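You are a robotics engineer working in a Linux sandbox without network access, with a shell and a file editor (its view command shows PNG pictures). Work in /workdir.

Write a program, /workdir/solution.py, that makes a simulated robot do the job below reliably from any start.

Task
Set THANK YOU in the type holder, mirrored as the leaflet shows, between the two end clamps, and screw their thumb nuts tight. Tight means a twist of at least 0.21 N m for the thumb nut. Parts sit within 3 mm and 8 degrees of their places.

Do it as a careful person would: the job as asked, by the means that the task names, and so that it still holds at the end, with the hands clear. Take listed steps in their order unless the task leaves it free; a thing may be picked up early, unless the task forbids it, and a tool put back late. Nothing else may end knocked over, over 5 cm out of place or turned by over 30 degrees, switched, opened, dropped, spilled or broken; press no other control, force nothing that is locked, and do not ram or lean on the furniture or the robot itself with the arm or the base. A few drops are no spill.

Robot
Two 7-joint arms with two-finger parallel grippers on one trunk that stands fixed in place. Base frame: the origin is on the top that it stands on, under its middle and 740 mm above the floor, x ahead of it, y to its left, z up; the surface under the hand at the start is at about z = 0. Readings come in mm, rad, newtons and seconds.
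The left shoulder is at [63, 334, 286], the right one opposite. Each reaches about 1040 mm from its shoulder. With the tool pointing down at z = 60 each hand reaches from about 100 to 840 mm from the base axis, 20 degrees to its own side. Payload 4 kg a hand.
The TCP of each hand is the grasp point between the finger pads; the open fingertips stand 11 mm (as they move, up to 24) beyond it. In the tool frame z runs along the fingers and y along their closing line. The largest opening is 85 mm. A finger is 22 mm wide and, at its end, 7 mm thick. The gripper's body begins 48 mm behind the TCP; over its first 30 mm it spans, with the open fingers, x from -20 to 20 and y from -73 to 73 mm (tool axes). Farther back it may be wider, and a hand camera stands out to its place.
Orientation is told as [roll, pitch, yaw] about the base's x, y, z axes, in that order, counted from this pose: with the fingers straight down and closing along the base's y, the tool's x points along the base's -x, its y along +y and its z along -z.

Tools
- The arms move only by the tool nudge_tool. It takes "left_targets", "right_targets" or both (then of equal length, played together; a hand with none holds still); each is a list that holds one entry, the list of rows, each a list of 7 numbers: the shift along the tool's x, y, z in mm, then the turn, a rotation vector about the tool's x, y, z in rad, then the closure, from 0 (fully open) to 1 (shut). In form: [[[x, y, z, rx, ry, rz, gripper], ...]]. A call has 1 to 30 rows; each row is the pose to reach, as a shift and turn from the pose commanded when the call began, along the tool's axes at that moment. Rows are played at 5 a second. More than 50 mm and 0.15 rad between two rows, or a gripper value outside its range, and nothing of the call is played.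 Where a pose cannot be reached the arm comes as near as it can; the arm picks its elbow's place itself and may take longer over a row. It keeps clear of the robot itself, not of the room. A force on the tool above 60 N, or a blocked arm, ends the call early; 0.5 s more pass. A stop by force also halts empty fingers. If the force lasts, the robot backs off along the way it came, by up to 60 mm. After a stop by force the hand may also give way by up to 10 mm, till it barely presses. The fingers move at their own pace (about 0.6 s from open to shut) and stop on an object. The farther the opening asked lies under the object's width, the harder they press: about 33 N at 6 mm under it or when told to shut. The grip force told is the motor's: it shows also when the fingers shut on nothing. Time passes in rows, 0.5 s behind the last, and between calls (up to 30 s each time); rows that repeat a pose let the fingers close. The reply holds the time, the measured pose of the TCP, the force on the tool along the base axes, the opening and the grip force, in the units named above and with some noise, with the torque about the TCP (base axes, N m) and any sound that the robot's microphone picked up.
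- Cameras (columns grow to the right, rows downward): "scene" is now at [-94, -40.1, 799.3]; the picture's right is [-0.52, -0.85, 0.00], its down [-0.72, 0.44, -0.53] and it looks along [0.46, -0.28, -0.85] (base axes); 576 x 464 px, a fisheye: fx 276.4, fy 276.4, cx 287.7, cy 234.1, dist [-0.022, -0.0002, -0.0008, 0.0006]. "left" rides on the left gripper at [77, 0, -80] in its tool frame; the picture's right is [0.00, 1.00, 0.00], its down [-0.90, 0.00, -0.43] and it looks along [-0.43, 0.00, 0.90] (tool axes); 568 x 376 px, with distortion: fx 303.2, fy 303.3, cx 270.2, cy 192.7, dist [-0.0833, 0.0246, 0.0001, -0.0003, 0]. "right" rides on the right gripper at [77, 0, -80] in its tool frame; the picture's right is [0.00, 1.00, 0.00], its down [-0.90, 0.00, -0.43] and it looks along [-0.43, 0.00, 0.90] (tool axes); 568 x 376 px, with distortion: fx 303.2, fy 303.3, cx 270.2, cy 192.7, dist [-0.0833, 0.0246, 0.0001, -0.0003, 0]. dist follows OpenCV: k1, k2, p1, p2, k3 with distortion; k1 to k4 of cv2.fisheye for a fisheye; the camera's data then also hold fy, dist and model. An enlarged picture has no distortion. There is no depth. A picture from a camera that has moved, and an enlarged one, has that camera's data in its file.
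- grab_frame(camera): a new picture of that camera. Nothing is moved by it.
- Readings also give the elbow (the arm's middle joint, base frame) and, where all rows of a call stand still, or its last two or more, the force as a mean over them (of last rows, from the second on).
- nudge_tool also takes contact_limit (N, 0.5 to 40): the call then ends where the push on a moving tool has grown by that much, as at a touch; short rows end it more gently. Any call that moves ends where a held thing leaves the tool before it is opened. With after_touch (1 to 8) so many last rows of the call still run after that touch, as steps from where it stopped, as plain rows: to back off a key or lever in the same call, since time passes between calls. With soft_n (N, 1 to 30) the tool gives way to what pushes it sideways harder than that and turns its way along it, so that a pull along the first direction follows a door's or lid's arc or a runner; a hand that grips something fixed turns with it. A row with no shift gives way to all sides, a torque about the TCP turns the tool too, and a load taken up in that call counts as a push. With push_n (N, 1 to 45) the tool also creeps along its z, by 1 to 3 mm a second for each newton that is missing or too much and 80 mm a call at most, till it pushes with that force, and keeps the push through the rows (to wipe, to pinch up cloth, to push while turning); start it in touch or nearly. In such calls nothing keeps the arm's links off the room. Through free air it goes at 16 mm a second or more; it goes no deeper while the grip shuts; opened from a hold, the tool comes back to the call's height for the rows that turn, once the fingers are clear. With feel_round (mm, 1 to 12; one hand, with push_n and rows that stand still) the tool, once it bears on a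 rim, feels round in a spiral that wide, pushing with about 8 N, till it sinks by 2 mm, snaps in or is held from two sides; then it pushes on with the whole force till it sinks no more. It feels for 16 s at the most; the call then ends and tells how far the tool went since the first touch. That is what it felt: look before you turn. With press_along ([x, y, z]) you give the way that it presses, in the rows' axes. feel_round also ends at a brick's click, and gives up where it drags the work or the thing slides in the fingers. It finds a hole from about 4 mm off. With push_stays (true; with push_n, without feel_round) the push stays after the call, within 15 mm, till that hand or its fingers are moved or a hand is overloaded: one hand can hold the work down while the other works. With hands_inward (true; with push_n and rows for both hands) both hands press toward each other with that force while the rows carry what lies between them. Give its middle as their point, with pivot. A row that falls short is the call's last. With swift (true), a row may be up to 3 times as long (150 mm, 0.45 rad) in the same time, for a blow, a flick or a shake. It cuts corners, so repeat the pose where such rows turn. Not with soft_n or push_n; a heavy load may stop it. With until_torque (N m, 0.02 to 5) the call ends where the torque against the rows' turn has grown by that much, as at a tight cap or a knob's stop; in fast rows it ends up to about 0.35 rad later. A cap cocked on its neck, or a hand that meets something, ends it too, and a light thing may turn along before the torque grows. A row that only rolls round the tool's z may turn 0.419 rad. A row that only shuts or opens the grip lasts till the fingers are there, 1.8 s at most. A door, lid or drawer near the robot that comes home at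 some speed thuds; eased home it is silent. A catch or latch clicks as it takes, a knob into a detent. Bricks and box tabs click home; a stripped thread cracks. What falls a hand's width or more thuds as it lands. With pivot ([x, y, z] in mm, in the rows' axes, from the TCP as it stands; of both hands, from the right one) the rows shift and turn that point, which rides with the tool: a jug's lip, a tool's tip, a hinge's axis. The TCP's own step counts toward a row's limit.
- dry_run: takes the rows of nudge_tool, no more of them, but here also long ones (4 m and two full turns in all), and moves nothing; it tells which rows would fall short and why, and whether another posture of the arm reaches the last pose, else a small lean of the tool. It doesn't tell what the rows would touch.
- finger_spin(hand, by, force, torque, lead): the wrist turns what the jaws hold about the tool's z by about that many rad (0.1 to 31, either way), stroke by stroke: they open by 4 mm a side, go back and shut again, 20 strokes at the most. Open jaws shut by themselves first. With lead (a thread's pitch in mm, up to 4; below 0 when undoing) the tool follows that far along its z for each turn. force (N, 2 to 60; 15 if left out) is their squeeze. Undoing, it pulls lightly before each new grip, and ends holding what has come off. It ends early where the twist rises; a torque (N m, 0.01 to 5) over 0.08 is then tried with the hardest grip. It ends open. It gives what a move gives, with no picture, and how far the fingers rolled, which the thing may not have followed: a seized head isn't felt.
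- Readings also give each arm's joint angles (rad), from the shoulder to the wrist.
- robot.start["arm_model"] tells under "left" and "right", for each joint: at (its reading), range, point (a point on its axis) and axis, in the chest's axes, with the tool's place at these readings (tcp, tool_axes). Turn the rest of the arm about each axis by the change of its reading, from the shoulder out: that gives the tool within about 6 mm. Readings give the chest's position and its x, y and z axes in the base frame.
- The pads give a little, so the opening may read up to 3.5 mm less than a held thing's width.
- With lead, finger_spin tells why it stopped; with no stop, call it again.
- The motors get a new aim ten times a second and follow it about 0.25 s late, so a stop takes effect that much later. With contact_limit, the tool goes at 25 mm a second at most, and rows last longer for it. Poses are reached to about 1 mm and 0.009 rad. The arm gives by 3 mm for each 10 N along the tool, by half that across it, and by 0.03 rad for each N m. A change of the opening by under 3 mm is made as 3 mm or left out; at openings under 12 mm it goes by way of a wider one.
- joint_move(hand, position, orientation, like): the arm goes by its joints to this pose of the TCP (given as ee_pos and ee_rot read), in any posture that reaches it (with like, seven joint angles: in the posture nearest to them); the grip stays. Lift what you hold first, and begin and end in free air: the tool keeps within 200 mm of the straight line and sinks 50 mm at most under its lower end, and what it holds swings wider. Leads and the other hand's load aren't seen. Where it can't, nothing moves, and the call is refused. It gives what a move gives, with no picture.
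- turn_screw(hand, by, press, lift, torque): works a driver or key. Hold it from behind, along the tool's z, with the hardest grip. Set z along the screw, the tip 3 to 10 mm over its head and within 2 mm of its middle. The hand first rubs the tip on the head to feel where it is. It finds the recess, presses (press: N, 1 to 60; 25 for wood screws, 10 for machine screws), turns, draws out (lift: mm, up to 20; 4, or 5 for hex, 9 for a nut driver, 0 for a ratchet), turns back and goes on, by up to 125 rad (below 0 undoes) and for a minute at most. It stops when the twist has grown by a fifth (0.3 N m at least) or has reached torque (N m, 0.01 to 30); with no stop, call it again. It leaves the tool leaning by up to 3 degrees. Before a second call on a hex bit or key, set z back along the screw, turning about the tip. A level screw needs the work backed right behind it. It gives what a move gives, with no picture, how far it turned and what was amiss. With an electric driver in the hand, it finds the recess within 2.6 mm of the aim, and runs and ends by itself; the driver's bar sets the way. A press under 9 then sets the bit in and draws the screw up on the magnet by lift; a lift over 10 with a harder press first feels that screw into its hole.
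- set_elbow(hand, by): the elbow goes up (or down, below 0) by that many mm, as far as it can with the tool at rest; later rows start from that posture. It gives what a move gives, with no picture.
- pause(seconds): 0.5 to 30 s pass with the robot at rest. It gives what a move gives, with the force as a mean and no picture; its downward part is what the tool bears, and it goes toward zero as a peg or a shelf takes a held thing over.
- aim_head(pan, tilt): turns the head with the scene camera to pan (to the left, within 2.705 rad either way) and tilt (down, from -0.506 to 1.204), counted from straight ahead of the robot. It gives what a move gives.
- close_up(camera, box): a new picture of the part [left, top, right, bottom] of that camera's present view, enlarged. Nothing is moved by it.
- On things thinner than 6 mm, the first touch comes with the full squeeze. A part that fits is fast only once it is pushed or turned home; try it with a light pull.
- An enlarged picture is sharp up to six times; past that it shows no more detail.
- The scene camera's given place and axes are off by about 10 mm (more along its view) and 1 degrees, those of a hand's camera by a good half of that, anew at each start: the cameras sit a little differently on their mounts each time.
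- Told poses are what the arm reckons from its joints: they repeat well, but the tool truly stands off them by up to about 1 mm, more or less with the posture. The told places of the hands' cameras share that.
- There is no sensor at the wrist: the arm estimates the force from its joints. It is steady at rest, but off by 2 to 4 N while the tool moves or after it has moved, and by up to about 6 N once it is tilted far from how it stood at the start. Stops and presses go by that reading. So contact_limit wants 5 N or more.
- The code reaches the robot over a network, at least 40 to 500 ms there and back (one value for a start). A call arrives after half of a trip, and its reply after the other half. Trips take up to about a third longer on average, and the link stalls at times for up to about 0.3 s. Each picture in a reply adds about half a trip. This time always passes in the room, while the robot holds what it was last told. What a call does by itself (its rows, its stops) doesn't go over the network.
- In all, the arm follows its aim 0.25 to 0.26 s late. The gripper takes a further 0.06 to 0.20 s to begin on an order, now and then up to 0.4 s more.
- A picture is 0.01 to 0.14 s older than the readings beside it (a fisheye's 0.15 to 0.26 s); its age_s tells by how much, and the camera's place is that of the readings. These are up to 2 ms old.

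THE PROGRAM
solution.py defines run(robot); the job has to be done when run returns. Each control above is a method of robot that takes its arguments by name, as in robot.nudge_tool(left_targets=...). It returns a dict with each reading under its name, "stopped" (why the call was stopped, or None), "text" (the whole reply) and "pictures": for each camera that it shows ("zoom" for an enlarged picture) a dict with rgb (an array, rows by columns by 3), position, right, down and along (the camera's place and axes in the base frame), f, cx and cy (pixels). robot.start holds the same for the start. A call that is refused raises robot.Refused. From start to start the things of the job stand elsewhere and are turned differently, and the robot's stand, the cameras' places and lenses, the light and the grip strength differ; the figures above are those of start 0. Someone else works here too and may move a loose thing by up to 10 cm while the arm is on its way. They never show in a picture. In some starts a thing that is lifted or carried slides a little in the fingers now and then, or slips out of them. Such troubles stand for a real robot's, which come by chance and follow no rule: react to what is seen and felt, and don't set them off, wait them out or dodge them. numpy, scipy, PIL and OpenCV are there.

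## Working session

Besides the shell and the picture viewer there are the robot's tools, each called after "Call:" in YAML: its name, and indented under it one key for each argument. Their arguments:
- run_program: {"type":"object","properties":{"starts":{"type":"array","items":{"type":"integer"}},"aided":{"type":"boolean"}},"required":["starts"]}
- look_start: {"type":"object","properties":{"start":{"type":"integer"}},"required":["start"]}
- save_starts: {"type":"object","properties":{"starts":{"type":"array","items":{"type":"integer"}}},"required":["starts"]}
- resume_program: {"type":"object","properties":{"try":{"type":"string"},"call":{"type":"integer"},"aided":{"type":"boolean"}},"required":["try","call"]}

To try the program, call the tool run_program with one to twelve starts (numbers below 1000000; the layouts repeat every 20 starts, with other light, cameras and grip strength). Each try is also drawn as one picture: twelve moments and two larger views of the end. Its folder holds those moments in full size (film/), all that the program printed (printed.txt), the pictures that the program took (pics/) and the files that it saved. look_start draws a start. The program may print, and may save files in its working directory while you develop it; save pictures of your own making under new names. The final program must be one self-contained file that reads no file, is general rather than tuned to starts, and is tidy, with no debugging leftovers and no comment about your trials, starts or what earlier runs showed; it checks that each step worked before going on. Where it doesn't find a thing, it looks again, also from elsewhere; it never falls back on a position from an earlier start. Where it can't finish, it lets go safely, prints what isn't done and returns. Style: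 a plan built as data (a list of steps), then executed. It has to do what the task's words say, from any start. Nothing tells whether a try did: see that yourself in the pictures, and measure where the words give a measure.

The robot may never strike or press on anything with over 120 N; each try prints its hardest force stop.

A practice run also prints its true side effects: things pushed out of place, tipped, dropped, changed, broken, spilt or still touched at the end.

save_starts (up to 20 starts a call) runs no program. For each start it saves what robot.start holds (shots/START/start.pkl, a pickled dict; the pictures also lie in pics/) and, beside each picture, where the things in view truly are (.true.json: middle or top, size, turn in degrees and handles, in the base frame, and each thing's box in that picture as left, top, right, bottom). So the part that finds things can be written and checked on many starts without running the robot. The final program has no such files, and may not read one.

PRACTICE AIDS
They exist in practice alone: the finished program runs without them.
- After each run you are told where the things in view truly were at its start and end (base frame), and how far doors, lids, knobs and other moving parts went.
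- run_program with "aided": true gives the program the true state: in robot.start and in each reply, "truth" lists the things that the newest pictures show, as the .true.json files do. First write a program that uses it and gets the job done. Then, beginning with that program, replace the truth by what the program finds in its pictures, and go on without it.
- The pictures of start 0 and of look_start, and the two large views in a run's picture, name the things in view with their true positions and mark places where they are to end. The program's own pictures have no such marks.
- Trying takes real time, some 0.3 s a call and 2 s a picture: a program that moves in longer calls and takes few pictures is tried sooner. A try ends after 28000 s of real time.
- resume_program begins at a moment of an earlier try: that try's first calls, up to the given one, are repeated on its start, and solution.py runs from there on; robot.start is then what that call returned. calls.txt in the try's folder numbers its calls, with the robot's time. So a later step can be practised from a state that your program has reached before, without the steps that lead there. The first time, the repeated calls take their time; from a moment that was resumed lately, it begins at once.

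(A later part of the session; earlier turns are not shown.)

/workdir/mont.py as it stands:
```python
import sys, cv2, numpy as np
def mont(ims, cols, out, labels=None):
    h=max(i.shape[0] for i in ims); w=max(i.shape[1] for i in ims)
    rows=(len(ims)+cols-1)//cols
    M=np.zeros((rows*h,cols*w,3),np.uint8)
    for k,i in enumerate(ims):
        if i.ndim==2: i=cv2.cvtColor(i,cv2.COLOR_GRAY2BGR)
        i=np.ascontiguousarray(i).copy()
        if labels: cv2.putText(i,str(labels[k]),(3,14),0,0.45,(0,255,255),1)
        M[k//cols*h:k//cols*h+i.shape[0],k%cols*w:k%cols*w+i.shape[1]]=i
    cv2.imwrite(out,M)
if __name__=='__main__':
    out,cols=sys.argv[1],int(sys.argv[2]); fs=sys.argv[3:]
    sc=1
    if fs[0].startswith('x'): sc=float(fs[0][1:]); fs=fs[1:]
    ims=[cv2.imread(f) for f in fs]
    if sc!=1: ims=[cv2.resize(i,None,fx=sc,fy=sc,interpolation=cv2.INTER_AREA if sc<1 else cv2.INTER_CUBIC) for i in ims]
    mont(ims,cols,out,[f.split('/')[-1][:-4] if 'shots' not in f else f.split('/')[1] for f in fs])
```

```bash
cd /workdir; cat src/e_job.py
```

```text
# ---------------------------------------------------------------------------------- the work

# The hand's x, z and yaw in the holder's frame for the views by which its camera is calibrated.
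CALIBRATION_VIEWS = [(-50, 220, 0), (-100, 110, 0), (100, 110, 0), (100, 110, pi), (-100, 110, pi), (50, 220, pi)]
UPRIGHT_SHARE = 0.82  # fewer of a nut's edges agree with a close view if it lies upside down
ATTEMPTS = 20


class Job:
    def __init__(self, robot):
        self.robot = robot
        self.arms = [Arm(robot, name) for name in ("left", "right")]
        self.room = Room(self.arms)
        self.scene_mount = np.eye(4)
        self.hold = None

    # Getting about

    def other(self, arm):
        return self.arms[arm is self.arms[0]]

    def follow(self, arm, path):
        """Plays a path.  The elbow drifts aside as the hand turns, and is raised again when need be."""
        raised = False
        while len(path):
            easy = self.room.easy(arm, arm.joints, path[:ROWS], SPARE / 3, self.other(arm).solids(), elbow_free=True)
            stretch = path[:len(easy) if easy.all() else np.argmin(easy)]
            passable = len(stretch) and arm.would_pass(stretch)
            if passable:
                hindrance = arm.play(stretch)
                if hindrance:
                    raise Setback(f"the {arm.name} arm was stopped on its way: {hindrance}")
                path = path[len(stretch):]
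            elif raised:
                self.room.barred.append((arm, path[-1]))
                raise Setback(f"the {arm.name} arm cannot go the way that was planned")
            raised = not (passable and easy.all()) or arm.swivel(arm.joints) > min(0.4, arm.joints[5] / 2)
            if raised:
                arm.raise_elbow()

    def balls(self, arm):
        """Balls that fill the hand and what it holds."""
        if self.hold and self.hold.arm is arm:
            return self.hold.balls()
        return hand_balls(round(arm.opening))

    def travel(self, arm, pose):
        """Takes an arm to a pose.  It first draws back if the other arm cannot get out of its way."""
        for _ in range(2):
            path = self.room.way_on(arm, pose, self.balls(arm))
            if path is None:
                break
            sweep = [arm.follow(arm.posture(arm.pose), path)[1], place_balls([*path, above(pose, 30)], self.balls(arm))]
            if self.make_room(self.other(arm), np.vstack([part.reshape(-1, 4) for part in sweep])):
                return self.follow(arm, path)
            self.rest(arm, sorted(self.room.rests(arm), key=lambda rest: -norm(rest[:2] - self.other(arm).pose[:2])))
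        self.room.barred.append((arm, pose))
        raise Setback(f"the {arm.name} arm has no clear way")

    def make_room(self, arm, sweep):
        """Takes an arm out of the way of the other.  Returns whether that worked."""
        gap = clearance(sweep, arm.solids())
        if gap < 50:
            gaps = [(min(clearance(sweep, arm.solids(pose)), 70), pose) for pose in self.room.rests(arm)]
            self.rest(arm, [pose for wider, pose in sorted(gaps, key=lambda pair: -pair[0]) if wider > max(gap, 0) + 10])
        return clearance(sweep, arm.solids()) > 5

    def rest(self, arm, poses):
        for pose in itertools.islice(poses, 4):
            path = self.room.way(arm, arm.pose, pose, self.balls(arm), self.other(arm).solids())
            if path is not None:
                way_back = [*path[-2::-1], arm.pose, *arm.way_back]
                self.follow(arm, path)
                arm.way_back = way_back
                return

    def unfold(self):
        """Brings an arm that is bent backward into the plain posture."""
        for arm in self.arms:
            if arm.joints[[1, 5]].min() < 0:
                arm.move(np.r_[arm.pose[:2], max(arm.pose[2], HIGH), arm.pose[3:]])
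                arm.unfold(next((pose for pose in self.room.rests(arm) if pose[2] >= HIGH), arm.pose))

    def views_of(self, point, heights):
        """Views of a point by the hands' cameras, each from another side."""
        tried = []
        while True:
            choices = ((arm, pose) for arm, pose in self.room.outlooks(point, heights)
                       if all(abs(wrap(pose[3] - yaw)) > 1 for yaw in tried))
            arm, pose = next(choices, (None, None))
            if arm is None:
                return
            tried.append(pose[3])
            with suppress(Setback):
                self.travel(arm, pose)
                yield arm, arm.look()

    # Finding things

    def scene(self):
        return View(self.robot.grab_frame(camera="scene")["pictures"]["scene"], self.scene_mount)

    def scene_tiles(self, scene):
        """Enlarged pictures that cover the table."""
        tiles, size = [], scene.rgb.shape[1::-1]
        for x, y in itertools.product((-380, 0, 380), (-160, 160)):
            corners = scene.pixels(apply(self.room.holder, grid([x - 230, x + 230], [y - 200, y + 200]))).reshape(-1, 2)
            low, high = np.clip([corners.min(0), corners.max(0)], 0, size)
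            if (high - low).min() > 20:
                with suppress(self.robot.Refused):
                    reply = self.robot.close_up(camera="scene", box=[*map(int, low), *map(int, high)])
                    tiles.append(reply["pictures"]["zoom"])
        return tiles

    def spot_holder(self):
        """A view of the scene that shows the holder, and the holder's frame in it."""
        scene = View(self.robot.start["pictures"]["scene"], self.scene_mount)
        for pan in (0, -0.6, 0.6, None):
            holder = find_holder(scene)
            if holder is not None:
                return scene, holder
            if pan is not None:
                self.robot.aim_head(pan=pan, tilt=1.0)
                scene = self.scene()
        raise Setback("the type holder is not to be seen")

    def overlook_holder(self):
        """The holder's frame as a hand's camera sees it from high up."""
        for _, view in self.views_of(self.room.holder[:3, 3], [HIGH]):
            guess = find_holder(view)
            if guess is None or travel(pose_of(inv(guess) @ self.room.holder), np.zeros(5)) > 0.4:
                guess = self.room.holder
            _, share, traced = fit_holder(view, guess)
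            if share > 0.5:
                return calibrate([view], [traced], guess, HAND_MOUNT, FREE_ON_TABLE)[1]
        raise Setback("the hands' cameras do not find the type holder")

    def calibrate_hand(self, arm):
        """Finds the mount of the hand's camera and the holder's frame.  Returns the pictures taken."""
        room, views, traces = self.room, [], []
        for x, z, yaw in CALIBRATION_VIEWS:
            polar = arm.polar(arm.unwound(room.holder @ frame(x, 0, z, yaw)))
            choices = [arm.poses(polar + (0, out, up, turn, 0)) for out, up, turn in sorted(
                itertools.product((0, 40, -40, 80, -80, -120, -160), (0, 50), (0, 0.5, -0.5)),
                key=lambda change: norm(np.multiply(change, (1, 1, 100))))]
            pose = next((pose for pose in choices if room.allows(arm, [pose], hand_balls(FULL_OPENING), 20)), None)
            if pose is not None:
                with suppress(Setback):
                    self.travel(arm, pose)
                    view = arm.look()
                    _, share, traced = fit_holder(view, room.holder)
                    if share > 0.25:
                        views.append(view)
                        traces.append(traced)
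        if len(views) >= 3:
            mount, holder, _ = calibrate(views, traces, room.holder, HAND_MOUNT, FREE_ON_TABLE)
            views = [View(view.picture, mount) for view in views]
            traces = [trace(view, HOLDER_EDGES, holder, 2) for view in views]
            mount, holder, error = calibrate(views, traces, holder, HAND_MOUNT, FREE_ON_TABLE)
            if error < 0.5:
                arm.mount, arm.holder = mount, holder
                return [view.picture for view in views]
        print(f"The {arm.name} hand's camera could not be calibrated, so that hand is left out.")
        return []

    def survey(self):
        room = self.room
        for arm in self.arms:
            if arm.pose[2] < HIGH:
                arm.move(above(arm.pose, HIGH))
        scene, room.holder = self.spot_holder()
        traced = fit(scene, HOLDER_EDGES, room.holder, HOLDER_FIT[0], (15, 8, 6))[2]
        tiles = self.scene_tiles(scene)
        room.furnish([scene])

        def align(holder):
            room.holder = holder
            self.scene_mount = calibrate([scene], [traced], holder, SCENE_MOUNT, np.full(6, 1e-4))[0]
            room.furnish([View(scene.picture, self.scene_mount)])

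        self.unfold()
        align(self.overlook_holder())
        pictures = {}
        for arm in sorted(self.arms, key=lambda arm: apart(arm.hand, room.holder)):
            pictures[arm] = self.calibrate_hand(arm)
            if pictures[arm]:
                align(arm.holder)
        room.arms = [arm for arm in self.arms if pictures[arm]]
        for tile in tiles:
            room.notice(View(tile, self.scene_mount), room.holder)
        for arm in room.arms:
            for picture in pictures[arm][::5]:
                room.notice(View(picture, arm.mount), arm.holder)

    def screens(self):
        """What the arms and the part in hand hide."""
        return [solid for thing in self.arms + ([self.hold.held] if self.hold else []) for solid in thing.solids()]

    def take_in(self, view, base):
        self.room.notice(view, base, self.screens())

    def examine(self, kind, point):
        """Looks from all sides at what may be a part of that kind, and takes it into the list if it is.

        If the figure on its top shows at the same place from two sides, it stands upright.
        """
        room, views, sightings, material = self.room, [], [], SHAPES[kind].material
        for count, (arm, view) in zip(range(4), self.views_of(point, [150, 220, HIGH])):
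            self.take_in(view, arm.holder)
            here = [part for part in room.parts(kind) if norm(part.middle - point) < 35]
            if any(part.is_at(other.place) for part in here for other in sightings):
                return
            sightings += here
            room.loose = [part for part in room.loose if part not in here]
            near = [blob for blob in blobs(view, arm.holder, material, room.known) if norm(blob - point) < 60]
            if near:
                views.append(view)
                point = min(near, key=lambda blob: norm(blob - point))
            elif count and not views:
                return
        if len(views) > 1:
            part, filled = locate(views, kind, point, room.known, arm.holder[2, 3])
            if filled > 0.35:
                room.loose.append(part)

    def search_views(self):
        """Lists of views and their bases: where a part was lost, from the head, and all over the table."""
        room = self.room
        cells = apply(room.holder, TABLE_CELLS)

        def by_hand(point):
            return [(view, arm.holder) for arm, view in itertools.islice(self.views_of(point, [220, HIGH]), 1)]

        if room.lost_at is not None:
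            yield by_hand(room.lost_at)
        yield [(View(tile, self.scene_mount), room.holder) for tile in self.scene_tiles(self.scene())]
        for anew in (False, True):
            room.unseen |= anew
            while room.unseen.any():
                crowds = (norm(cells[:, None] - cells[room.unseen], axis=-1) < 160).sum(1)
                index = np.argmax(crowds * room.unseen)
                room.unseen[index] = False
                yield by_hand(cells[index])

    def search(self, kind, count):
        """Looks round till so many parts of a kind are known.  If it has looked everywhere, one will do."""
        room, examined = self.room, []
        for views in self.search_views():
            for view, base in views:
                self.take_in(view, base)
            for point in [point for pair in views for point in room.suspects(*pair, kind, self.screens())]:
                if len(room.parts(kind)) < count and all(norm(point - other) > 30 for other in examined):
                    examined.append(point)
                    self.examine(kind, point)
            if len(room.parts(kind)) >= count:
                room.lost_at = None
                return
        if not room.parts(kind):
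            raise Impasse(f"a {kind} is not to be found")

    # Handling parts

    def inspect(self, hold):
        """Looks at the part under the hand.  Returns whether it is still about there, and can be taken so."""
        room, arm, old = self.room, hold.arm, hold.part
        view, part = arm.look(), old
        if not (old.stray and agreement(view, old) > 0.3):
            room.loose.remove(old)
            self.take_in(view, arm.holder)
            part = min(room.parts(old.kind), key=lambda part: apart(part.place, old.place), default=None)
            if old.stray or part is None or apart(part.place, old.place) > 20:
                room.barred.append((arm, arm.pose))
                room.lose(old.place)
                self.examine(old.kind, old.middle)
                return False
        elif not old.is_plain:
            return True
        place, share, _ = fit(view, part.shape.edges, part.place, *STANDING_FIT)
        if part.kind == "nut" and share < UPRIGHT_SHARE:
            room.loose.remove(part)
            room.loose.append(stray(part.kind, part.place @ frame(z=2 * DISC, pitch=pi), arm.holder[2, 3]))
            return False
        x, y, _, yaw, _ = pose_of(place if share > 0.5 else part.place)
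        old_yaw = pose_of(old.place)[3]
        turn = wrap(yaw - old_yaw, 2 * pi / part.shape.symmetry)
        part.place, hold.part = frame(x, y, part.place[2, 3], old_yaw + turn), part
        return abs(turn) < 0.3 and room.fits(hold, part.place, room.neighbours(part.place, part))

    def pick_up(self, hold):
        room, arm, pose = self.room, hold.arm, hold.pose(hold.part.place)
        room.loose.remove(hold.part)
        if arm.feel(above(pose, pose[2] + 25), pose):
            arm.set_opening(0)
        if abs(arm.width - hold.width) > 2.5:
            arm.set_opening(hold.width + PLAY)
            room.barred.append((arm, above(pose)))
            room.lose(hold.part.place)
            raise Setback(f"the fingers did not get hold of the {hold.part.kind}")
        self.hold = hold
        arm.go(pose + (0, 0, 25, 0, 0), above(pose))

    def check_hold(self):
        """Measures how the part sits in the fingers.  Returns the view."""
        hold, arm = self.hold, self.hold.arm
        if abs(arm.width - hold.width) > 2.5:
            raise Setback(f"the {hold.part.kind} has slipped")
        view = arm.look()
        place, share, _ = fit(view, hold.part.shape.edges, hold.held.place, *HELD_FIT, pose_of(hold.grip)[3])
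        if share < 0.5:
            raise Setback(f"the {hold.part.kind} does not sit in the fingers as it should")
        hold.grip = inv(place) @ arm.hand
        return view

    def check_stand(self, level):
        """Measures the hold more closely, now that the part is known to stand at that level."""
        hold, arm = self.hold, self.hold.arm
        view, place = arm.look(), hold.held.place
        ray = apply(place, (0, 0, hold.part.shape.height)) - view.eye
        guess = frame(*place[:3, 3] + ray * (level - place[2, 3]) / ray[2], pose_of(place)[3])
        place, share, _ = fit(view, hold.part.shape.edges, guess, *STANDING_FIT)
        if share > 0.5:
            hold.grip = inv(place) @ arm.hand

    def lower(self, goal, *offsets):
        """Takes the part slowly through offsets (x, z) from its goal.  Returns how high above that it ends."""
        hold, arm = self.hold, self.hold.arm
        if offsets:
            arm.feel(*(hold.pose(arm.holder @ frame(x, 0, z) @ inv(arm.holder) @ goal) for x, z in offsets))
        return hold.held.place[2, 3] - goal[2, 3]

    def let_go(self):
        hold, self.hold = self.hold, None
        hold.arm.set_opening(hold.width + PLAY)

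    def lift(self, arm):
        if arm.pose[2] < CARRY - 3:
            arm.go(above(arm.pose))

    def lay_down(self, spot):
        """Lays the part on the table, if the spot is free."""
        hold = self.hold
        self.take_in(hold.arm.look(), hold.arm.holder)
        if not self.room.is_free(spot, 62):
            raise Setback("the spot on the table is taken")
        self.lower(spot, (0, 25), (0, -1))
        self.let_go()
        self.room.loose.append(Part(hold.part.kind, spot, stray=spot[2, 2] < 0.9))
        self.lift(hold.arm)

    # The three actions; each begins with the part held over its goal

    def hang(self, step, goal, depth=2.5):
        """Puts the part's hole over the stud and lowers it till it is less than depth above its goal."""
        arm = self.hold.arm
        for _ in range(3):
            self.check_hold()
            height = self.lower(goal, (0, STUD_TOP - step.place[2] + 5), (0, depth - 3.5))
            if height > depth:
                arm.stay(2, push_n=10, feel_round=3)
                height = self.lower(goal)
            if height < depth:
                return self.let_go()
            self.lift(arm)
        raise Setback(f"the {step.kind} does not go over the stud")

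    def set(self, step, goal):
        """Lowers the block a little to the right of its place, and slides it against its neighbour."""
        arm, lead = self.hold.arm, min(3, COLUMNS[-1] - step.place[0])
        over_rails = RAIL_TOP - PLATE_TOP + 3
        self.check_hold()
        for aside in (3, 3, 3, 14, 26):
            height = self.lower(goal, (aside, 35), (aside, over_rails), (lead, over_rails), (lead, -2.5))
            if height < 5:
                self.check_stand(PLATE_TOP)
                self.lower(goal, (0, 0.5))
                if apart(self.hold.held.place, goal) > 1.2:
                    self.lower(goal, (0, 1.5))
                return self.let_go()
            if height < over_rails + 2:
                self.check_stand(RAIL_TOP)
                self.lift(arm)
            else:
                self.lift(arm)
                self.check_hold()
        raise Setback(f"the {step.kind} block does not go down between the rails")

    def screw(self, step, goal):
        """Starts the nut on its stud and turns it tight.  The fingers creep up it, and are set anew in between."""
        hold, arm = self.hold, self.hold.arm
        self.hang(step, goal, depth=10)
        for force, torque in SPINS:
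            if arm.spin(force, torque):
                return
            arm.stay()
            arm.feel(hold.pose(frame(z=1) @ goal))
        print(f"Not sure: the twist was not reached at the step to {step}.")

    def sighting(self, view, kind, goal):
        """The part that a picture shows at that goal, or None."""
        place, share, _ = fit(view, SHAPES[kind].edges, goal, *STANDING_FIT)
        part = Part(kind, place)
        return part if share > 0.5 and part.is_at(goal) else None

    def closer_views(self, steps):
        """Views from up to three sides of each step's place, for as long as its part has not been seen there."""
        for step in steps:
            views = self.views_of(apply(self.room.holder, step.place[:3]), [CARRY + 30, 220])
            for _ in range(3):
                if step not in self.room.placed:
                    yield from itertools.islice(views, 1)

    def confirm(self, steps, first_views):
        """Looks till the parts of the steps have been seen in their places.  The others count as lost."""
        room = self.room
        for step in steps:
            room.placed.pop(step, None)
        for arm, view in itertools.chain(first_views, self.closer_views(steps)):
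            for step in steps:
                part = step not in room.placed and self.sighting(view, step.kind, arm.holder @ frame(*step.place))
                if part:
                    room.placed[step] = part
        for step in steps:
            if step not in room.placed:
                room.lose(room.holder @ frame(*step.place))
                raise (Impasse if step.action == "screw" else Setback)(f"the {step.kind} does not sit in its place")

    def verify(self, arm, step):
        self.lift(arm)
        self.confirm([step], [(arm, arm.look())])

    # The plan

    def attempt(self, step):
        """Puts a part in place, or does what must come first: finds it, or lays it where it is handier."""
        room = self.room
        needed = sum(other.kind == step.kind and other not in room.placed for other in PLAN)
        if len(room.parts(step.kind)) < needed:
            self.search(step.kind, needed)
        plan = room.plan(step)
        if plan is None:
            room.relax()
            self.examine(step.kind, room.parts(step.kind)[0].middle)
            raise Setback(f"there is no way to take the {step.kind}")
        hold, goal, final = plan
        arm = hold.arm
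        arm.opening = hold.width + PLAY
        self.travel(arm, above(hold.pose(hold.part.place)))
        if self.inspect(hold):
            self.pick_up(hold)
            self.travel(arm, above(hold.pose(goal)))
            if final:
                getattr(self, step.action)(step, goal)
                self.verify(arm, step)
            else:
                self.lay_down(goal)
                room.spent += [] if hold.rights else [goal]

    def recover(self):
        """Gets the hands empty and up."""
        hold = self.hold
        if hold and hold.arm.width < 6:
            self.room.lose(hold.arm.hand)
            self.let_go()
        for arm in self.arms:
            self.lift(arm)
        self.unfold()
        if self.hold:
            spots = sorted(self.room.spots(hold), key=lambda spot: travel(hold.arm.pose, hold.pose(spot)))
            for spot in itertools.islice((spot for spot in spots if self.room.fits(hold, spot)), 1):
                self.travel(hold.arm, above(hold.pose(spot)))
                self.lay_down(spot)

    def carry_out(self, step):
        self.room.spent.clear()
        for _ in range(ATTEMPTS):
            try:
                self.recover()
                if not self.hold:
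                    self.attempt(step)
            except (Setback, self.robot.Refused) as setback:
                print(f"Setback: {setback}.")
            if step in self.room.placed:
                print(f"Done: {step}.")
                return
        raise Impasse(f"all attempts to {step} have failed")

    def execute(self, plan):
        """Carries out the steps, looks the work over, and does again what has come undone."""
        on_top = [step for step in plan if step.action != "hang"]  # the clamps end up hidden under the nuts
        for _ in range(3):
            for step in plan:
                if step not in self.room.placed:
                    self.carry_out(step)
            try:
                return self.confirm(on_top, itertools.islice(self.views_of(self.room.holder[:3, 3], [150, 220]), 1))
            except Setback as setback:
                print(f"Setback: {setback}.")

    def finish(self):
        for _ in range(3):
            with suppress(Setback):
                self.recover()
        for arm in self.room.arms:
            if arm.pose[2] < HIGH - 50:
                with suppress(Setback):
                    self.rest(arm, (pose for pose in self.room.rests(arm) if pose[2] >= HIGH))


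def run(robot):
    job = Job(robot)
    try:
        job.survey()
        job.execute(PLAN)
    except (Setback, Impasse, robot.Refused) as reason:
        print(f"Giving up: {reason}.")
    if job.room.holder is not None:
        job.finish()
    for step in PLAN:
        if step not in job.room.placed:
            print(f"Not done: {step}.")
```

```bash
cd /workdir; cat src/d_room.py
```

```text
# ---------------------------------------------------------------------------------- planning

HOLDER_BOXES = [(0, 0, 124, 56, PLATE_TOP), (0, 0, 142, 11, PLATE_TOP), (0, 0, 59, 12, RAIL_TOP),
                (0, 50, 78, 5, RAIL_TOP), (0, -50, 78, 5, RAIL_TOP),
                (STUD_X, 0, 4, 4, STUD_TOP), (-STUD_X, 0, 4, 4, STUD_TOP)]
TABLE_CELLS = grid(np.arange(-550, 551, 50), np.arange(-350, 351, 50), 15).reshape(-1, 3)
FREE_SPOTS = grid(np.arange(-300, 301, 60), np.arange(-250, 111, 60)).reshape(-1, 3)
PITCHES = np.arange(-9, 10) * 0.1
DEPTHS = [9.5, 4.5, 3.5, 2.5, 0.8, -3]  # how far the fingertips may reach down past the middle of a part
SHIFTS = [-4.5, 0, 3]  # and how far aside, so that they also clear the table when it has been turned over
RESTS = [(360, HIGH), (460, HIGH), (350, 450), (245, 135)]  # radius from the shoulder, and height
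TABLE = Solid(frame(z=-50), (2000, 2000, 50))
SPARE = np.array([0.06, 0.06, 0.06, 0.06, 0.06, 0.25, 0.06])  # from the joints' ends; a straight wrist flips over
WALL_MARGIN = 32.0  # the elbow is thicker than the links
PLAY = 10.0  # the fingers open by this much more than a part is wide


@dataclass(eq=False)
class Hold:
    arm: Arm
    part: Part
    grip: np.ndarray  # the hand's frame in the part's
    width: float
    stance: np.ndarray  # the part's frame over a spot, as near to upright as this hold can lay it down

    @property
    def held(self):
        return Part(self.part.kind, self.arm.hand @ inv(self.grip))

    @property
    def rights(self):
        return self.stance[2, 2] > self.part.place[2, 2] + 0.01

    @property
    def bites(self):
        """Whether the pads reach far enough.  A nut that they grip short of its middle is squeezed out."""
        return self.part.kind != "nut" or apply(inv(self.grip), (0, 0, DISC))[2] + tip_depth(self.width) > -2

    def pose(self, place):
        return self.arm.unwound(place @ self.grip)

    def fingers(self):
        return hand_balls(round(self.width + PLAY))

    def balls(self):
        corners = Part(self.part.kind, inv(self.grip)).corners()
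        return np.vstack([self.fingers(), np.c_[corners, np.zeros(len(corners))]])


def effort(hold, goal):
    """A rough measure in seconds, by which plain, near and well seen holds come first."""
    arm, pick, put = hold.arm, hold.pose(hold.part.place), hold.pose(goal)
    outward = max(0, *(pose[4] * np.cos(arm.polar(pose)[3]) for pose in (pick, put)))  # it straightens the wrist
    awkwardness = 8 * max(abs(pick[4]), abs(put[4])) + 20 * outward ** 2 + 3 * max(map(arm.strain, (pick, put))) ** 2
    return travel(arm.pose, above(pick), above(put)) + awkwardness + hold.part.seen_from / 300


def paths(arm, start, end):
    """Paths between two poses: the plain arc, if possible with the hand upright, then short and low detours."""
    start, end = arm.polar(start), arm.polar(end)
    upright = [np.r_[polar[:4], 0] for polar in (start, end) if abs(polar[4]) > 0.25]
    if upright and max(map(arm.strain, arm.poses(upright))) < 1:
        yield arm.arcs([start, *upright, end])
    yield arm.arcs([start, end])
    dice = np.random.default_rng(0)

    def raised(polar, height):
        return np.r_[polar[:2], max(polar[2], height), polar[3:]]

    def astray(share):
        polar = dice.normal(start + (end - start) * share, (0.2, 90, 0, 1, 0.15))
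        return np.r_[polar[:2], CARRY + (HIGH + 30 - CARRY) * dice.random() ** 2, polar[3:]]

    detours = [[np.r_[start[:3], end[3:]]], [np.r_[end[:3], start[3:]]], [raised(end, start[2])],
               [raised(start, end[2])], [raised(start, HIGH), raised(end, HIGH)]]
    detours += [[np.r_[polar[0], radius, 135, roll, 0] for polar in (start, end)]
                for radius in (225, 245) for roll in (start[3], end[3], -2, -1, 0, 1, 2)]
    detours += [[astray(0.5)] for _ in range(100)] + [[astray(0.15), astray(0.85)] for _ in range(400)]
    yield from sorted((arm.arcs([start, *vias, end]) for vias in detours
                       if all(arm.strain(via) < 1 for via in arm.poses(vias))),
                      key=lambda path: len(path) + path[:, 2].max() / 5)


class Room:
    """What is known of the table, and the ways that the arms can take over it."""

    def __init__(self, arms):
        self.arms = arms
        self.fixed = POST + [arm.column for arm in arms]
        self.holder, self.furniture = None, []
        self.loose, self.placed = [], {}
        self.unseen, self.lost_at = np.ones(len(TABLE_CELLS), bool), None
        self.barred, self.spent = [], []  # poses that did not work out, and spots to which the part has been moved

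    @property
    def obstacles(self):
        return self.fixed + self.furniture

    def furnish(self, views):
        leaflet, _ = max((find_leaflet(view, self.holder) for view in views), key=lambda found: found[1])
        wall, _ = max((find_wall(view, self.holder) for view in views), key=lambda found: found[1])
        sheet = leaflet @ frame(0, -7, 0, pi / 2, -pi / 3)
        self.furniture = [Solid(sheet @ frame(150, 0, -20), (150, 210, 20), 8),
                          Solid(leaflet @ frame(0, 155, 125), (210, 35, 130), 8),
                          Solid(wall @ frame(0, 200 - WALL_MARGIN, 500), (2000, 200, 1000))]

    def relax(self):
        """Forgets what did not work out, and gives up the margin round the leaflet."""
        self.barred, self.spent = [], []
        for solid in self.furniture:
            solid.radius = 0

    def holder_solids(self):
        return [Solid(self.holder @ frame(x, y, top / 2), (a, b, top / 2)) for x, y, a, b, top in HOLDER_BOXES]

    @property
    def known(self):
        return [*self.loose, *self.placed.values()]

    def neighbours(self, place, but=None):
        """The low things round a place."""
        parts = [part for part in self.known if part is not but and apart(part.place, place) < 150]
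        return [solid for part in parts for solid in part.solids()] + self.holder_solids()

    def parts(self, kind):
        return [part for part in self.loose if part.kind == kind]

    def on_holder(self, place):
        x, y, _ = apply(inv(self.holder), place[:3, 3])
        return abs(x) < 128 and abs(y) < 60

    def is_free(self, spot, radius, but=None):
        return clearance(np.r_[spot[:2, 3], 5, radius], self.neighbours(spot, but) + self.obstacles) > 0

    # What the pictures show

    def in_sight(self, eye, points, solids, radius=0.0):
        """For each point, whether a cone of that radius from the eye to it is clear of the solids."""
        points = np.reshape(points, (-1, 1, 3))
        lengths = norm(points - eye, axis=-1, keepdims=True)
        shares = 45 / lengths + (1 - 45 / lengths) * np.linspace(0, 1, 24)[:, None]
        rays = eye + shares * (points - eye)
        return np.all([(solid.distance(rays) > radius * shares[..., 0]).all(1) for solid in solids], axis=0)

    def in_plain_view(self, view, points, solids):
        points = np.reshape(points, (-1, 3))
        around = points[:, None] + grid([-25, 25], [-25, 25]).reshape(-1, 3)
        sharp = norm(points - view.eye, axis=1) ** 2 / view.eye[2] < 1.9 * view.picture["f"]
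        return sharp & np.isfinite(view.colours(around)).all((1, 2)) & self.in_sight(view.eye, points, solids, 20)

    def notice(self, view, base, screens=None):
        """Takes the parts in a picture into the list.  Given what may screen parts, strikes out the missing."""
        solids = (screens or []) + self.obstacles
        if screens:
            self.unseen &= ~self.in_plain_view(view, apply(base, TABLE_CELLS), solids)
            self.loose = [part for part in self.loose if not self.in_plain_view(view, part.middle, solids)[0]
                          or part.stray and agreement(view, part) > 0]
        seen = [part for part in self.loose if part.stray]
        for _, part in sorted((hit for family in FAMILIES for hit in match(view, base, family)),
                              key=lambda hit: -hit[0]):
            if not any(part.overlaps(other) for other in seen):
                seen.append(part)
                if not self.on_holder(part.place) and self.in_sight(view.eye, part.middle, solids)[0]:
                    self.enter(part, view)

    def enter(self, part, view):
        part.seen_from = norm(view.eye - part.middle)
        same = [other for other in self.loose if part.overlaps(other) or
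                other.kind == part.kind and apart(part.place, other.place) < 30]
        if all(part.seen_from < max(other.seen_from, 300) for other in same):
            self.loose = [other for other in self.loose if other not in same] + [part]

    def suspects(self, view, base, kind, screens):
        """Points at which a picture shows the material of a kind of part, though no part is known there."""
        points = blobs(view, base, SHAPES[kind].material, self.known)
        return list(points[self.in_sight(view.eye, points, screens + self.obstacles, 12)])

    def lose(self, place):
        """Marks the table round a place as to be looked at anew."""
        self.lost_at = np.r_[place[:2, 3], 15]
        self.unseen |= norm(apply(self.holder, TABLE_CELLS) - self.lost_at, axis=1) < 150

    # Ways

    def easy(self, arm, joints, path, spare, others=(), elbow_free=False):
        """For each pose of a path, whether the joints are so far off their ends and the links are clear."""
        postures, links = arm.follow(joints, path, elbow_free)
        least_gap = 0 if elbow_free else 8
        off_ends = (arm.spare(postures) > np.minimum(spare, arm.spare(joints) - 0.03)).all(1)
        solids = [solid for solid in (*self.obstacles, *others) if solid is not arm.column]
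        gaps = np.min([solid.distance(links[..., :3]).min(1) for solid in solids], axis=0) - LINK
        return off_ends & (gaps > least_gap) & (np.abs(postures[:, 2] - joints[2]) < 0.8)

    def way(self, arm, start, end, balls, others=()):
        """The poses of the quickest clear way between two, or None."""
        solids = [*self.obstacles, *others, *(solid for part in self.loose if part.stray for solid in part.solids())]
        margin = min(20, clearance(place_balls([start, end], balls), solids) - 1)
        clear = (path for path in paths(arm, start, end) if clearance(place_balls(path, balls), solids) > margin
                 and clearance(place_balls(subdivide([start, *path], 15), balls), solids) > margin)
        joints = arm.posture(start)
        return next((path for path in clear if self.easy(arm, joints, path, SPARE, others)[1:].all()), None)

    def way_on(self, arm, end, balls):
        """The way from where an arm stands.  If it is hemmed in where it rests, it first goes back as it came."""
        path = self.way(arm, arm.pose, end, balls)
        if path is None and arm.way_back:
            onward = self.way(arm, arm.way_back[-1], end, balls)
            return None if onward is None else np.vstack([arm.way_back, onward])
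        return path

    def allows(self, arm, poses, balls, margin):
        """Whether the arm can go straight through the poses."""
        if max(map(arm.strain, poses)) > 1:
            return False
        if any(arm is other and travel(poses[0], pose) < 0.15 for other, pose in self.barred):
            return False
        if clearance(place_balls(np.linspace(poses[0], poses[-1], 5), balls), self.obstacles) < margin:
            return False
        joints = arm.posture(poses[0])
        return ((arm.spare(joints) > SPARE + 0.03).all()
                and self.easy(arm, joints, np.array(poses), np.minimum(SPARE, 0.1)).all())

    def fits(self, hold, place, low_things=()):
        """Whether the hand can come down to the part, or with it, at that place."""
        pose = hold.pose(place)
        return (clearance(place_balls(np.linspace(pose, above(pose), 7), hold.fingers()), low_things) > 0.9
                and self.allows(hold.arm, [above(pose), pose], hold.balls(), 4))

    def holds(self, part):
        """The holds by which a part can be taken and put in place."""
        if not part.is_plain:
            return
        shape, low_things = part.shape, self.neighbours(part.place, part)
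        for arm, (line, width, direct) in itertools.product(self.arms, shape.grasps):
            hold = Hold(arm, part, line @ frame(z=tip_depth(width) - shape.depth), width, np.eye(4))
            if direct and self.fits(hold, part.place, low_things):
                yield hold

    def any_holds(self, part):
        """The holds by which a part can be taken and laid down on the table, however it lies."""
        low_things = self.neighbours(part.place, part)
        level = [(line, width) for line, width, _ in part.shape.grasps if abs((part.place @ line)[2, 1]) < 0.02]
        for arm, (line, width), pitch in itertools.product(self.arms, level, PITCHES):
            *middle, lean = pose_of(part.place @ line)
            turns = [turn for turn in wrap(np.arange(4) * pi / 2 - lean) if abs(pitch + turn) < PITCHES[-1] + 0.01]
            turn = max(turns, key=lambda turn: (frame(pitch=lean + turn) @ inv(line))[2, 2] - abs(turn) / 10)
            stance = Part(part.kind, frame(pitch=lean + turn) @ rigid((0, 0, 0), line[:3, :3].T)).lowered(0)
            plain = [(depth, 0) for depth in DEPTHS if depth <= part.shape.depth]
            for depth, shift in itertools.product(DEPTHS, SHIFTS) if abs(turn) > 1 else plain:
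                tips = frame(*middle) @ frame(shift * np.sign(pitch), 0, 11 * abs(np.sin(pitch)) - depth, 0, pitch)
                hold = Hold(arm, part, inv(part.place) @ tips @ frame(z=tip_depth(width)), width, stance)
                on_table = place_balls([hold.pose(part.lowered(0)), hold.pose(stance)], hold.fingers())
                if hold.bites and clearance(on_table, [TABLE]) > 1.5 and self.fits(hold, part.place, low_things):
                    yield hold
                    break

    def goals(self, hold, step):
        """The frames in which the hold can put its part in place."""
        symmetry = hold.part.shape.symmetry
        for yaw in np.arange(symmetry) * 2 * pi / symmetry:
            goal = hold.arm.holder @ frame(*step.place) @ frame(yaw=yaw)
            if step.action != "screw" or 0.6 < hold.arm.polar(hold.pose(goal))[3] < 2.2:
                yield goal

    def spots(self, hold, but=None):
        """Frames on the table in which the hold's part can be laid down."""
        places = [hold.arm.holder @ frame(*spot) for spot in FREE_SPOTS]
        return [place @ frame(yaw=yaw) @ hold.stance for place in places if self.is_free(place, 70, but)
                for yaw in np.arange(0.2, 2 * pi, pi / 3)]

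    def can_carry(self, hold, goal):
        arm, pick, put = hold.arm, above(hold.pose(hold.part.place)), above(hold.pose(goal))
        return self.fits(hold, goal) and self.way(arm, pick, put, hold.balls()) is not None

    def can_fetch(self, hold):
        return self.way_on(hold.arm, above(hold.pose(hold.part.place)), hold.fingers()) is not None

    def is_handy(self, part, step):
        """Whether a part can with ease be put in place from where it lies, or else be turned more upright."""
        if part.tilt > 0.02:
            return any(hold.rights for hold in self.any_holds(part))
        return part.kind != step.kind or any(
            self.can_carry(hold, goal) for hold in self.holds(part)
            if not hold.arm.strain(hold.pose(part.place)) for goal in self.goals(hold, step))

    def transfer(self, parts, step):
        """A hold by which one of the parts can be put in place, and its goal."""
        transfers = [(hold, goal) for part in parts for hold in self.holds(part) for goal in self.goals(hold, step)]
        can_fetch = cache(self.can_fetch)
        return next(((hold, goal) for hold, goal in sorted(transfers, key=lambda transfer: effort(*transfer))
                     if can_fetch(hold) and self.can_carry(hold, goal)), None)

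    def relocation(self, parts, step):
        """A hold by which one of the parts can be laid where it is handier, and its goal."""
        holds = sorted((hold for part in parts for hold in self.any_holds(part)),
                       key=lambda hold: effort(hold, hold.part.place) - 30 * hold.rights)
        for hold in filter(self.can_fetch, holds[:30]):
            spots = [spot for spot in self.spots(hold, hold.part) if hold.arm.strain(hold.pose(spot)) < 0.6
                     and (hold.rights or all(apart(spot, other) > 90 for other in self.spent))]
            handy = (spot for spot in sorted(spots, key=lambda spot: effort(hold, spot)) if self.fits(hold, spot)
                     and (hold.rights or self.is_handy(Part(hold.part.kind, spot), step)))
            for spot in itertools.islice(handy, 5):
                if self.can_carry(hold, spot):
                    return hold, spot
        return None

    def plan(self, step):
        """A hold, the part's goal, and whether that is its place in the holder and not just a handier one."""
        parts = [part for part in self.parts(step.kind) if self.on_holder(part.place)] or self.parts(step.kind)
        crowd = [other for other in self.loose
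                 if other not in parts and any(apart(other.place, part.place) < 70 for part in parts)]
        for method, choice in ((self.transfer, parts), (self.relocation, parts), (self.relocation, crowd)):
            found = method(choice, step)
            if found:
                return *found, method == self.transfer
        return None

    def outlooks(self, point, heights):
        """Arms and poses from which a hand's camera has the point in the middle, the upright and near first."""
        choices = [(arm, arm.unwound(frame(*point[:2], 0, yaw, pitch) @ frame(39 - 0.48 * height, 0, height)))
                   for arm in self.arms for height in heights for yaw in np.arange(0, 2 * pi, pi / 6)
                   for pitch in (0, -0.35, 0.4, -0.55, 0.8)]
        for arm, pose in sorted(choices, key=lambda choice: travel(choice[0].pose, choice[1]) + 100 * abs(choice[1][4])):
            if (self.in_sight(apply(frame(*pose), CAMERA), point, self.obstacles, 10)[0]
                    and self.allows(arm, [pose], hand_balls(FULL_OPENING), 20)):
                yield arm, pose

    def rests(self, arm):
        """Poses in which an arm can wait, as far as it can swing to either side; the handiest first."""
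        start, _, _, roll, _ = arm.polar(arm.pose)
        found = []
        for sense in (1, -1):
            for bearing in np.arange(start + sense * 0.125, sense * 2.9, sense * 0.25):
                poses = arm.poses([(bearing, radius, z, np.clip(roll, -1.5, 1.5), 0) for radius, z in RESTS])
                poses = [pose for pose in poses if self.allows(arm, [pose], hand_balls(FULL_OPENING), 20)]
                if not poses:
                    break
                found += [pose for pose in poses if abs(apply(inv(self.holder), pose[:3])[0]) < 800]
        return sorted(found, key=lambda pose: travel(arm.pose, pose) + norm(pose[:2] - arm.shoulder[:2]) / 200
                      - norm(pose[:2] + arm.shoulder[:2] * (-1, 1)) / 100)
```

```bash
cd /workdir; cat src/a_head.py; ls runs/029_start179 runs/029_start179/pics | head -80; cat pv.py
```

```text
"""Sets THANK YOU in the type holder, between the end clamps, and screws the thumb nuts tight.

Lengths are in mm and angles in rad.  A frame is a 4 x 4 matrix; a pose is (x, y, z, yaw, pitch).
The holder's frame has x to the right as seen from the red rail, and y from the red rail to the
grey one.  A part's frame lies in its underside: under the middle of a block, with y toward the
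top of its letter, and under the hole of a nut or clamp, with x from a clamp's bar to its tab.
The hand's frame lies in the TCP, with z toward the wrist, y along the closing line and the camera
on the side of -x.
"""
import itertools
from contextlib import suppress
from dataclasses import dataclass
from functools import cache, cached_property

import cv2
import numpy as np
from numpy import pi
from numpy.linalg import inv, norm
from scipy.ndimage import gaussian_filter1d
from scipy.optimize import least_squares
from scipy.spatial.transform import Rotation

# ---------------------------------------------------------------------------------- the job

PLATE_TOP, RAIL_TOP, STUD_TOP = 12.0, 22.0, 34.5
STUD_X, ROW_Y = 100.0, 28.4
COLUMNS = [-48.7 + 24.2 * k for k in range(5)]
THREAD_LEAD = 1.25
# The squeeze (N) and the twist (N m) of each spell of turning a nut.  Weak fingers slip short of the first twist.
SPINS = [(15, 0.35)] + [(40, 0.35)] * 3 + [(40, 0.28)] * 3


@dataclass(frozen=True)
class Step:
    action: str
    kind: str
    place: tuple  # x, y, z and yaw in the holder's frame

    def __str__(self):
        return f"{self.action} the {self.kind} at x {self.place[0]:.0f}, y {self.place[1]:.0f}"


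PLAN = [
    Step("hang", "clamp", (-STUD_X, 0, PLATE_TOP, pi)),
    Step("hang", "clamp", (STUD_X, 0, PLATE_TOP, 0)),
    *[Step("set", kind, (x, y, PLATE_TOP, 0))
      for y, row in ((ROW_Y, ("K", "N", "A", "H", "T")), (-ROW_Y, ("heart", "U", "O", "Y", "heart")))
      for x, kind in zip(COLUMNS, row)],
    Step("screw", "nut", (-STUD_X, 0, RAIL_TOP, 0)),
    Step("screw", "nut", (STUD_X, 0, RAIL_TOP, 0)),
]


class Setback(Exception):
    """A step did not work, and may be tried again."""


class Impasse(Exception):
    """The job cannot be finished."""


# ---------------------------------------------------------------------------------- geometry

def frame(x=0.0, y=0.0, z=0.0, yaw=0.0, pitch=0.0):
    """The frame of a pose, or the frames of arrays of them."""
    c, s, cp, sp = np.cos(yaw), np.sin(yaw), np.cos(pitch), np.sin(pitch)
    cells = np.broadcast_arrays(c * cp, -s, c * sp, x, s * cp, c, s * sp, y, -sp, 0, cp, z, 0, 0, 0, 1)
    return np.stack(cells, -1).reshape(cells[0].shape + (4, 4)).astype(float)


def rigid(shift, rotation):
    result = np.eye(4)
    result[:3, :3], result[:3, 3] = rotation, shift
    return result


def twist(vector):
    """The frame of a shift and a rotation vector."""
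    return rigid(vector[:3], cv2.Rodrigues(np.asarray(vector[3:6], float))[0])


def untwist(matrix):
    return np.r_[matrix[:3, 3], Rotation.from_matrix(matrix[:3, :3]).as_rotvec()]


def pose_of(matrix):
    yaw = np.arctan2(-matrix[0, 1], matrix[1, 1])
    return np.r_[matrix[:3, 3], yaw, np.arctan2(-matrix[2, 0], matrix[2, 2])]


def apply(matrix, points):
    return np.asarray(points, float) @ matrix[:3, :3].T + matrix[:3, 3]


def wrap(angle, period=2 * pi):
    return (angle + period / 2) % period - period / 2


def grid(xs, ys, z=0.0):
    x, y = np.meshgrid(xs, ys)
    return np.stack([x, y, np.full(x.shape, z)], -1)


def apart(a, b):
    """The distance between two frames as seen from above."""
    return norm(a[:2, 3] - b[:2, 3])


@dataclass
class Solid:
    """A box with rounded edges; with two sizes of zero, a rod."""
    place: np.ndarray
    half: tuple
    radius: float = 0.0

    def distance(self, points):
        beyond = np.abs((points - self.place[:3, 3]) @ self.place[:3, :3]) - self.half
        return norm(np.maximum(beyond, 0), axis=-1) + np.minimum(beyond.max(-1), 0) - self.radius


def rod(start, end, radius):
    start, end = np.asarray(start, float), np.asarray(end, float)
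    dx, dy, dz = end - start
    place = frame(*(start + end) / 2, np.arctan2(dy, dx), np.arctan2(np.hypot(dx, dy), dz))
    return Solid(place, (0, 0, norm(end - start) / 2), radius)


def clearance(balls, solids):
    """The least gap between balls (x, y, z, radius) and solids."""
    return min(((s.distance(balls[..., :3]) - balls[..., 3]).min() for s in solids), default=np.inf)


# ---------------------------------------------------------------------------------- the parts

# Colour weights that are higher inside an outline than outside; ANY takes any change of colour.
INK, BLUE, RED, GREY, ANY = (0, -1, 0), (-1, 0, 1), (1, -1, 0), (-0.5, 0, 1), (0, 0, 0)


def arc(x, y, radius, start, end, count=7):
    angles = np.radians(np.linspace(start, end, count))
    return list(zip(x + radius * np.cos(angles), y + radius * np.sin(angles)))


def both_sides(right_half):
    return right_half + [(-x, y) for x, y in reversed(right_half)]


def edge_points(lines, top, foot, colour, spacing=1.0):
    """Rows of x, y, outward normal, top height, foot height and colour weights along polylines.

    The inside lies to the left of a line.  Where the face under an edge is turned to the camera,
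    the outline is seen at the foot; with a foot of nan such an edge is left out.
    """
    rows = []
    for line in lines:
        for a, b in itertools.pairwise(np.array(line, float)):
            length = norm(b - a)
            if length > 0.3:
                along, count = (b - a) / length, max(1, round(length / spacing) - 1)
                for offset in (np.arange(count) - (count - 1) / 2) * length / (count + 1):
                    rows.append([*((a + b) / 2 + offset * along), along[1], -along[0], top, foot, *colour])
    return np.array(rows)


def closed(polygons):
    return [polygon + polygon[:1] for polygon in polygons]


def prism(outline, bottom, top, bare_bottom=(), bare_top=()):
    """Rows of a point on a prism and its outward normal, as long as the area that it stands for.

    The bare polygons are left out of its ends.
    """
    rows = []
    for z, sense, bare in ((bottom, -1, bare_bottom), (top, 1, bare_top)):
        polygons = [np.float32(polygon) for polygon in (outline, *bare)]
        rows += [(x, y, z, 0, 0, 4 * sense) for x, y in itertools.product(np.arange(-43.01, 44, 2), repeat=2)
                 if sum(cv2.pointPolygonTest(polygon, (x, y), False) > 0 for polygon in polygons) % 2]
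    for a, b in itertools.pairwise(np.array(outline + outline[:1], float)):
        along, up = int(norm(b - a) / 2) + 1, int((top - bottom) / 2)
        dx, dy = (b - a) / along * (top - bottom) / up
        rows += [(*(a + (b - a) * (i + 0.5) / along), bottom + (top - bottom) * (k + 0.5) / up, dy, -dx, 0)
                 for i in range(along) for k in range(up)]
    return np.array(rows)


@dataclass
class Shape:
    family: str
    polygons: list  # the figure that is seen from above
    height: float
    edges: np.ndarray
    material: str
    skin: np.ndarray  # the surface on which the material shows
    boxes: list  # x of the middle, half length and half width of what it fills
    grasps: list  # a frame with y along the closing line, the width there, and whether it can be put in so
    depth: float  # how far the fingertips reach down past its middle when it is put in
    symmetry: int = 1


def grasps(height, *lines):
    """Both ways of gripping along each level line (x, yaw, width, direct), and from top to underside."""
    frames = [(frame(x, 0, height / 2, yaw), width, direct) for x, yaw, width, direct in lines]
    frames.append((twist((0, 0, height / 2, pi / 2, 0, 0)), height, False))
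    return [(line @ frame(yaw=yaw), width, direct) for line, width, direct in frames for yaw in (0, pi)]


def block(*polygons, family="letter", symmetry=1):
    feet = edge_points([[(11.35, -15), (11.35, 15)], [(-11.35, 15), (-11.35, -15)]], np.nan, 0, ANY, 2)
    edges = np.vstack([edge_points(closed(polygons), 28.6, 26.3, INK), feet])
    skin = prism(both_sides([(12, -16), (12, 16)]), 0, 26.3, bare_top=polygons)
    return Shape(family, polygons, 28.6, edges, "wood", skin, [(0, 12, 16)],
                 grasps(28.6, (0, 0, 32, True), (0, pi / 2, 24, False)), 0.8, symmetry)


def stadium(radius):
    return both_sides(arc(0, -3, radius, -90, 0) + arc(0, 3, radius, 0, 90))


CLAMP = [[(-39, -44), (-25, -44), (-25, -13), (18, -13), (18, 13), (-25, 13), (-25, 44), (-39, 44)]]
NUT, BOSS = [arc(0, 0, 14.3, 0, 360, 37)], [arc(0, 0, 8, 0, 360, 25)]
DISC = 9.0  # the height of the middle of a nut's disc, which stands on its boss
SHAPES = {
    "T": block(both_sides([(2, -13), (2, 9), (10, 9), (10, 13)])),
    "H": block(both_sides([(6, -2), (6, -13), (10, -13), (10, 13), (6, 13), (6, 2)]), symmetry=2),
    "A": block(both_sides([(4.1, -7), (5.8, -13), (10, -13), (2.65, 13)]),
               [(0, 7.1), (2.9, -3), (-2.9, -3)]),
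    "N": block([(-10, -13), (-5.2, -13), (6, 5.4), (6, -13), (10, -13), (10, 13), (5.2, 13),
                (-6, -5.4), (-6, 13), (-10, 13)], symmetry=2),
    "K": block([(-10, -13), (-5.15, -13), (2.85, -0.65), (6, -3.9), (6, -13), (10, -13), (10, 13),
                (6, 13), (6, 2.3), (-4.35, 13), (-10, 13), (-0.25, 2.65)]),
    "Y": block(both_sides([(2, -13), (2, -1.3), (10, 13), (5.4, 13), (0, 3.2)])),
    "O": block(stadium(10), stadium(6)[::-1], symmetry=2),
    "U": block(both_sides(arc(0, -3, 10, -90, 0) + [(10, 13), (6, 13)] + arc(0, -3, 6, 0, -90))),
    "heart": block(both_sides([(0, -10.3)] + arc(4.8, 3.9, 5.25, -40, 156, 11)), family="heart"),
    "clamp": Shape("clamp", CLAMP, 10.0,
                   np.vstack([edge_points(closed(CLAMP), 9.8, np.nan, BLUE, 2),
                              edge_points([arc(0, 0, 4.6, 360, 0, 25)], 10, 10, ANY)]),
                   "blue", prism(*CLAMP, 0, 10), [(-32, 7, 44), (-3.5, 21.5, 13)],
                   grasps(10, (0, 0, 26, True), (-10.5, pi / 2, 57, False)), 2.5),
    "nut": Shape("nut", NUT, 14.0, edge_points(NUT + [arc(0, 0, 4.3, 360, 0, 37)], 14, 14, ANY, 3),
                 "brass", np.vstack([prism(*NUT, 4, 14, bare_bottom=BOSS), prism(*BOSS, 0, 4, bare_top=BOSS)]),
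                 [(0, 14.3, 6), (0, 10, 10), (0, 6, 14.3)],
                 grasps(14, *[(0, k * pi / 4, 28.5, True) for k in range(4)]), 3.5, 40),
}

PLATE_CORNERS = [[(s * x, s * y) for x, y in corner] for s in (1, -1) for corner in (
    [(84, -55.4), (124, -55.4), (124, -16)], [(124, 16), (124, 55.4), (84, 55.4)])]
HOLDER_EDGES = np.vstack([
    edge_points(PLATE_CORNERS, 11.6, np.nan, GREY, 3),
    edge_points([[(-77, -55.1), (77, -55.1)], [(77, -44.75), (-77, -44.75)]], 20.5, np.nan, RED, 3),
    edge_points([[(77.8, -53.4), (77.8, -46.2)], [(-77.8, -46.2), (-77.8, -53.4)]], RAIL_TOP, np.nan, RED),
])


@dataclass(eq=False)
class Part:
    kind: str
    place: np.ndarray
    seen_from: float = 0.0  # the distance of the camera that saw it
    stray: bool = False  # it may lie in any way, and was not found by the figure on its top

    @property
    def shape(self):
        return SHAPES[self.kind]

    @property
    def middle(self):
        return apply(self.place, (0, 0, self.shape.height / 2))

    @property
    def tilt(self):
        return np.arccos(np.clip(self.place[2, 2], -1, 1))

    @property
    def is_plain(self):
        """Whether it stands upright and its kind is sure.  A stray block has yet to be read."""
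        return self.tilt < 0.02 and not (self.stray and self.shape.material == "wood")

    def corners(self, margin=0.0):
        """Points on the edges of its top and its underside."""
        return apply(self.place, [(x + u * (a + margin), v * (b + margin), z) for x, a, b in self.shape.boxes
                                  for u in (-1, 0, 1) for v in (-1, 0, 1) for z in (-margin, self.shape.height + margin)])

    def solids(self):
        half = self.shape.height / 2
        return [Solid(self.place @ frame(x, 0, half), (a, b, half)) for x, a, b in self.shape.boxes]

    def overlaps(self, other):
        return apart(self.place, other.place) < 70 and min(
            solid.distance(a.middle) for a, b in ((self, other), (other, self)) for solid in b.solids()) < 9

    def lowered(self, level):
        """Its frame when it is lowered till it touches that level."""
        return frame(z=level - self.corners()[:, 2].min()) @ self.place

    def is_at(self, goal):
        shift = untwist(inv(goal) @ self.place)
        turn = wrap(shift[5], 2 * pi / self.shape.symmetry)
        return norm(shift[:3]) < 3 and abs(turn) < 0.12 and self.tilt < 0.12


def stray(kind, place, level):
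    """A stray part.  If it is close to the table's level, it is taken to lie there."""
    part = Part(kind, place, stray=True)
    if part.corners()[:, 2].min() < level + 5:
        part.place = part.lowered(level)
    return part


runs/029_start179:
calls.txt
film
film.png
log.txt
pics
pics.pkl
printed.txt
solution.py

runs/029_start179/pics:
000_left.json
000_left.png
000_right.json
000_right.png
000_scene.json
000_scene.png
002_zoom.json
002_zoom.png
003_zoom.json
003_zoom.png
004_zoom.json
004_zoom.png
005_zoom.json
005_zoom.png
006_zoom.json
006_zoom.png
007_zoom.json
007_zoom.png
014_left.json
014_left.png
026_left.json
026_left.png
029_left.json
029_left.png
033_left.json
033_left.png
039_left.json
039_left.png
043_left.json
043_left.png
046_left.json
046_left.png
059_right.json
059_right.png
063_right.json
063_right.png
066_right.json
066_right.png
073_right.json
073_right.png
076_right.json
076_right.png
080_right.json
080_right.png
084_right.json
084_right.png
091_right.json
091_right.png
096_right.json
096_right.png
099_right.json
099_right.png
110_right.json
110_right.png
114_right.json
114_right.png
117_right.json
117_right.png
121_right.json
121_right.png
124_right.json
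124_right.png
128_right.json
128_right.png
131_right.json
131_right.png
134_right.json
134_right.png
138_right.json
"""pv.py COLS RUN:n,n,n RUN:n ... -> tmp/m.png"""
import sys,pickle; sys.path.insert(0,'/workdir')
import numpy as np, cv2
from mont import mont
ims=[];lab=[]
for a in sys.argv[2:]:
    run,ns=a.split(':'); P=pickle.load(open(f'/workdir/runs/{run}/pics.pkl','rb')); P=P[0] if isinstance(P,tuple) else P
    for n in ns.split(','):
        p=min(P,key=lambda p:abs(p[0]-int(n))); im=p[1]['rgb'][...,::-1]
        if im.shape[1]>600: im=cv2.resize(im,None,fx=568/im.shape[1],fy=568/im.shape[1],interpolation=cv2.INTER_AREA)
        ims.append(im[:376]); lab.append(f'{run} {p[0]}')
mont(ims,int(sys.argv[1]),'/workdir/tmp/m.png',lab)
```

```bash
cd /workdir; python3 pv.py 2 029_start179:90,93,96,99,105,108
```

```text
(no output)
```

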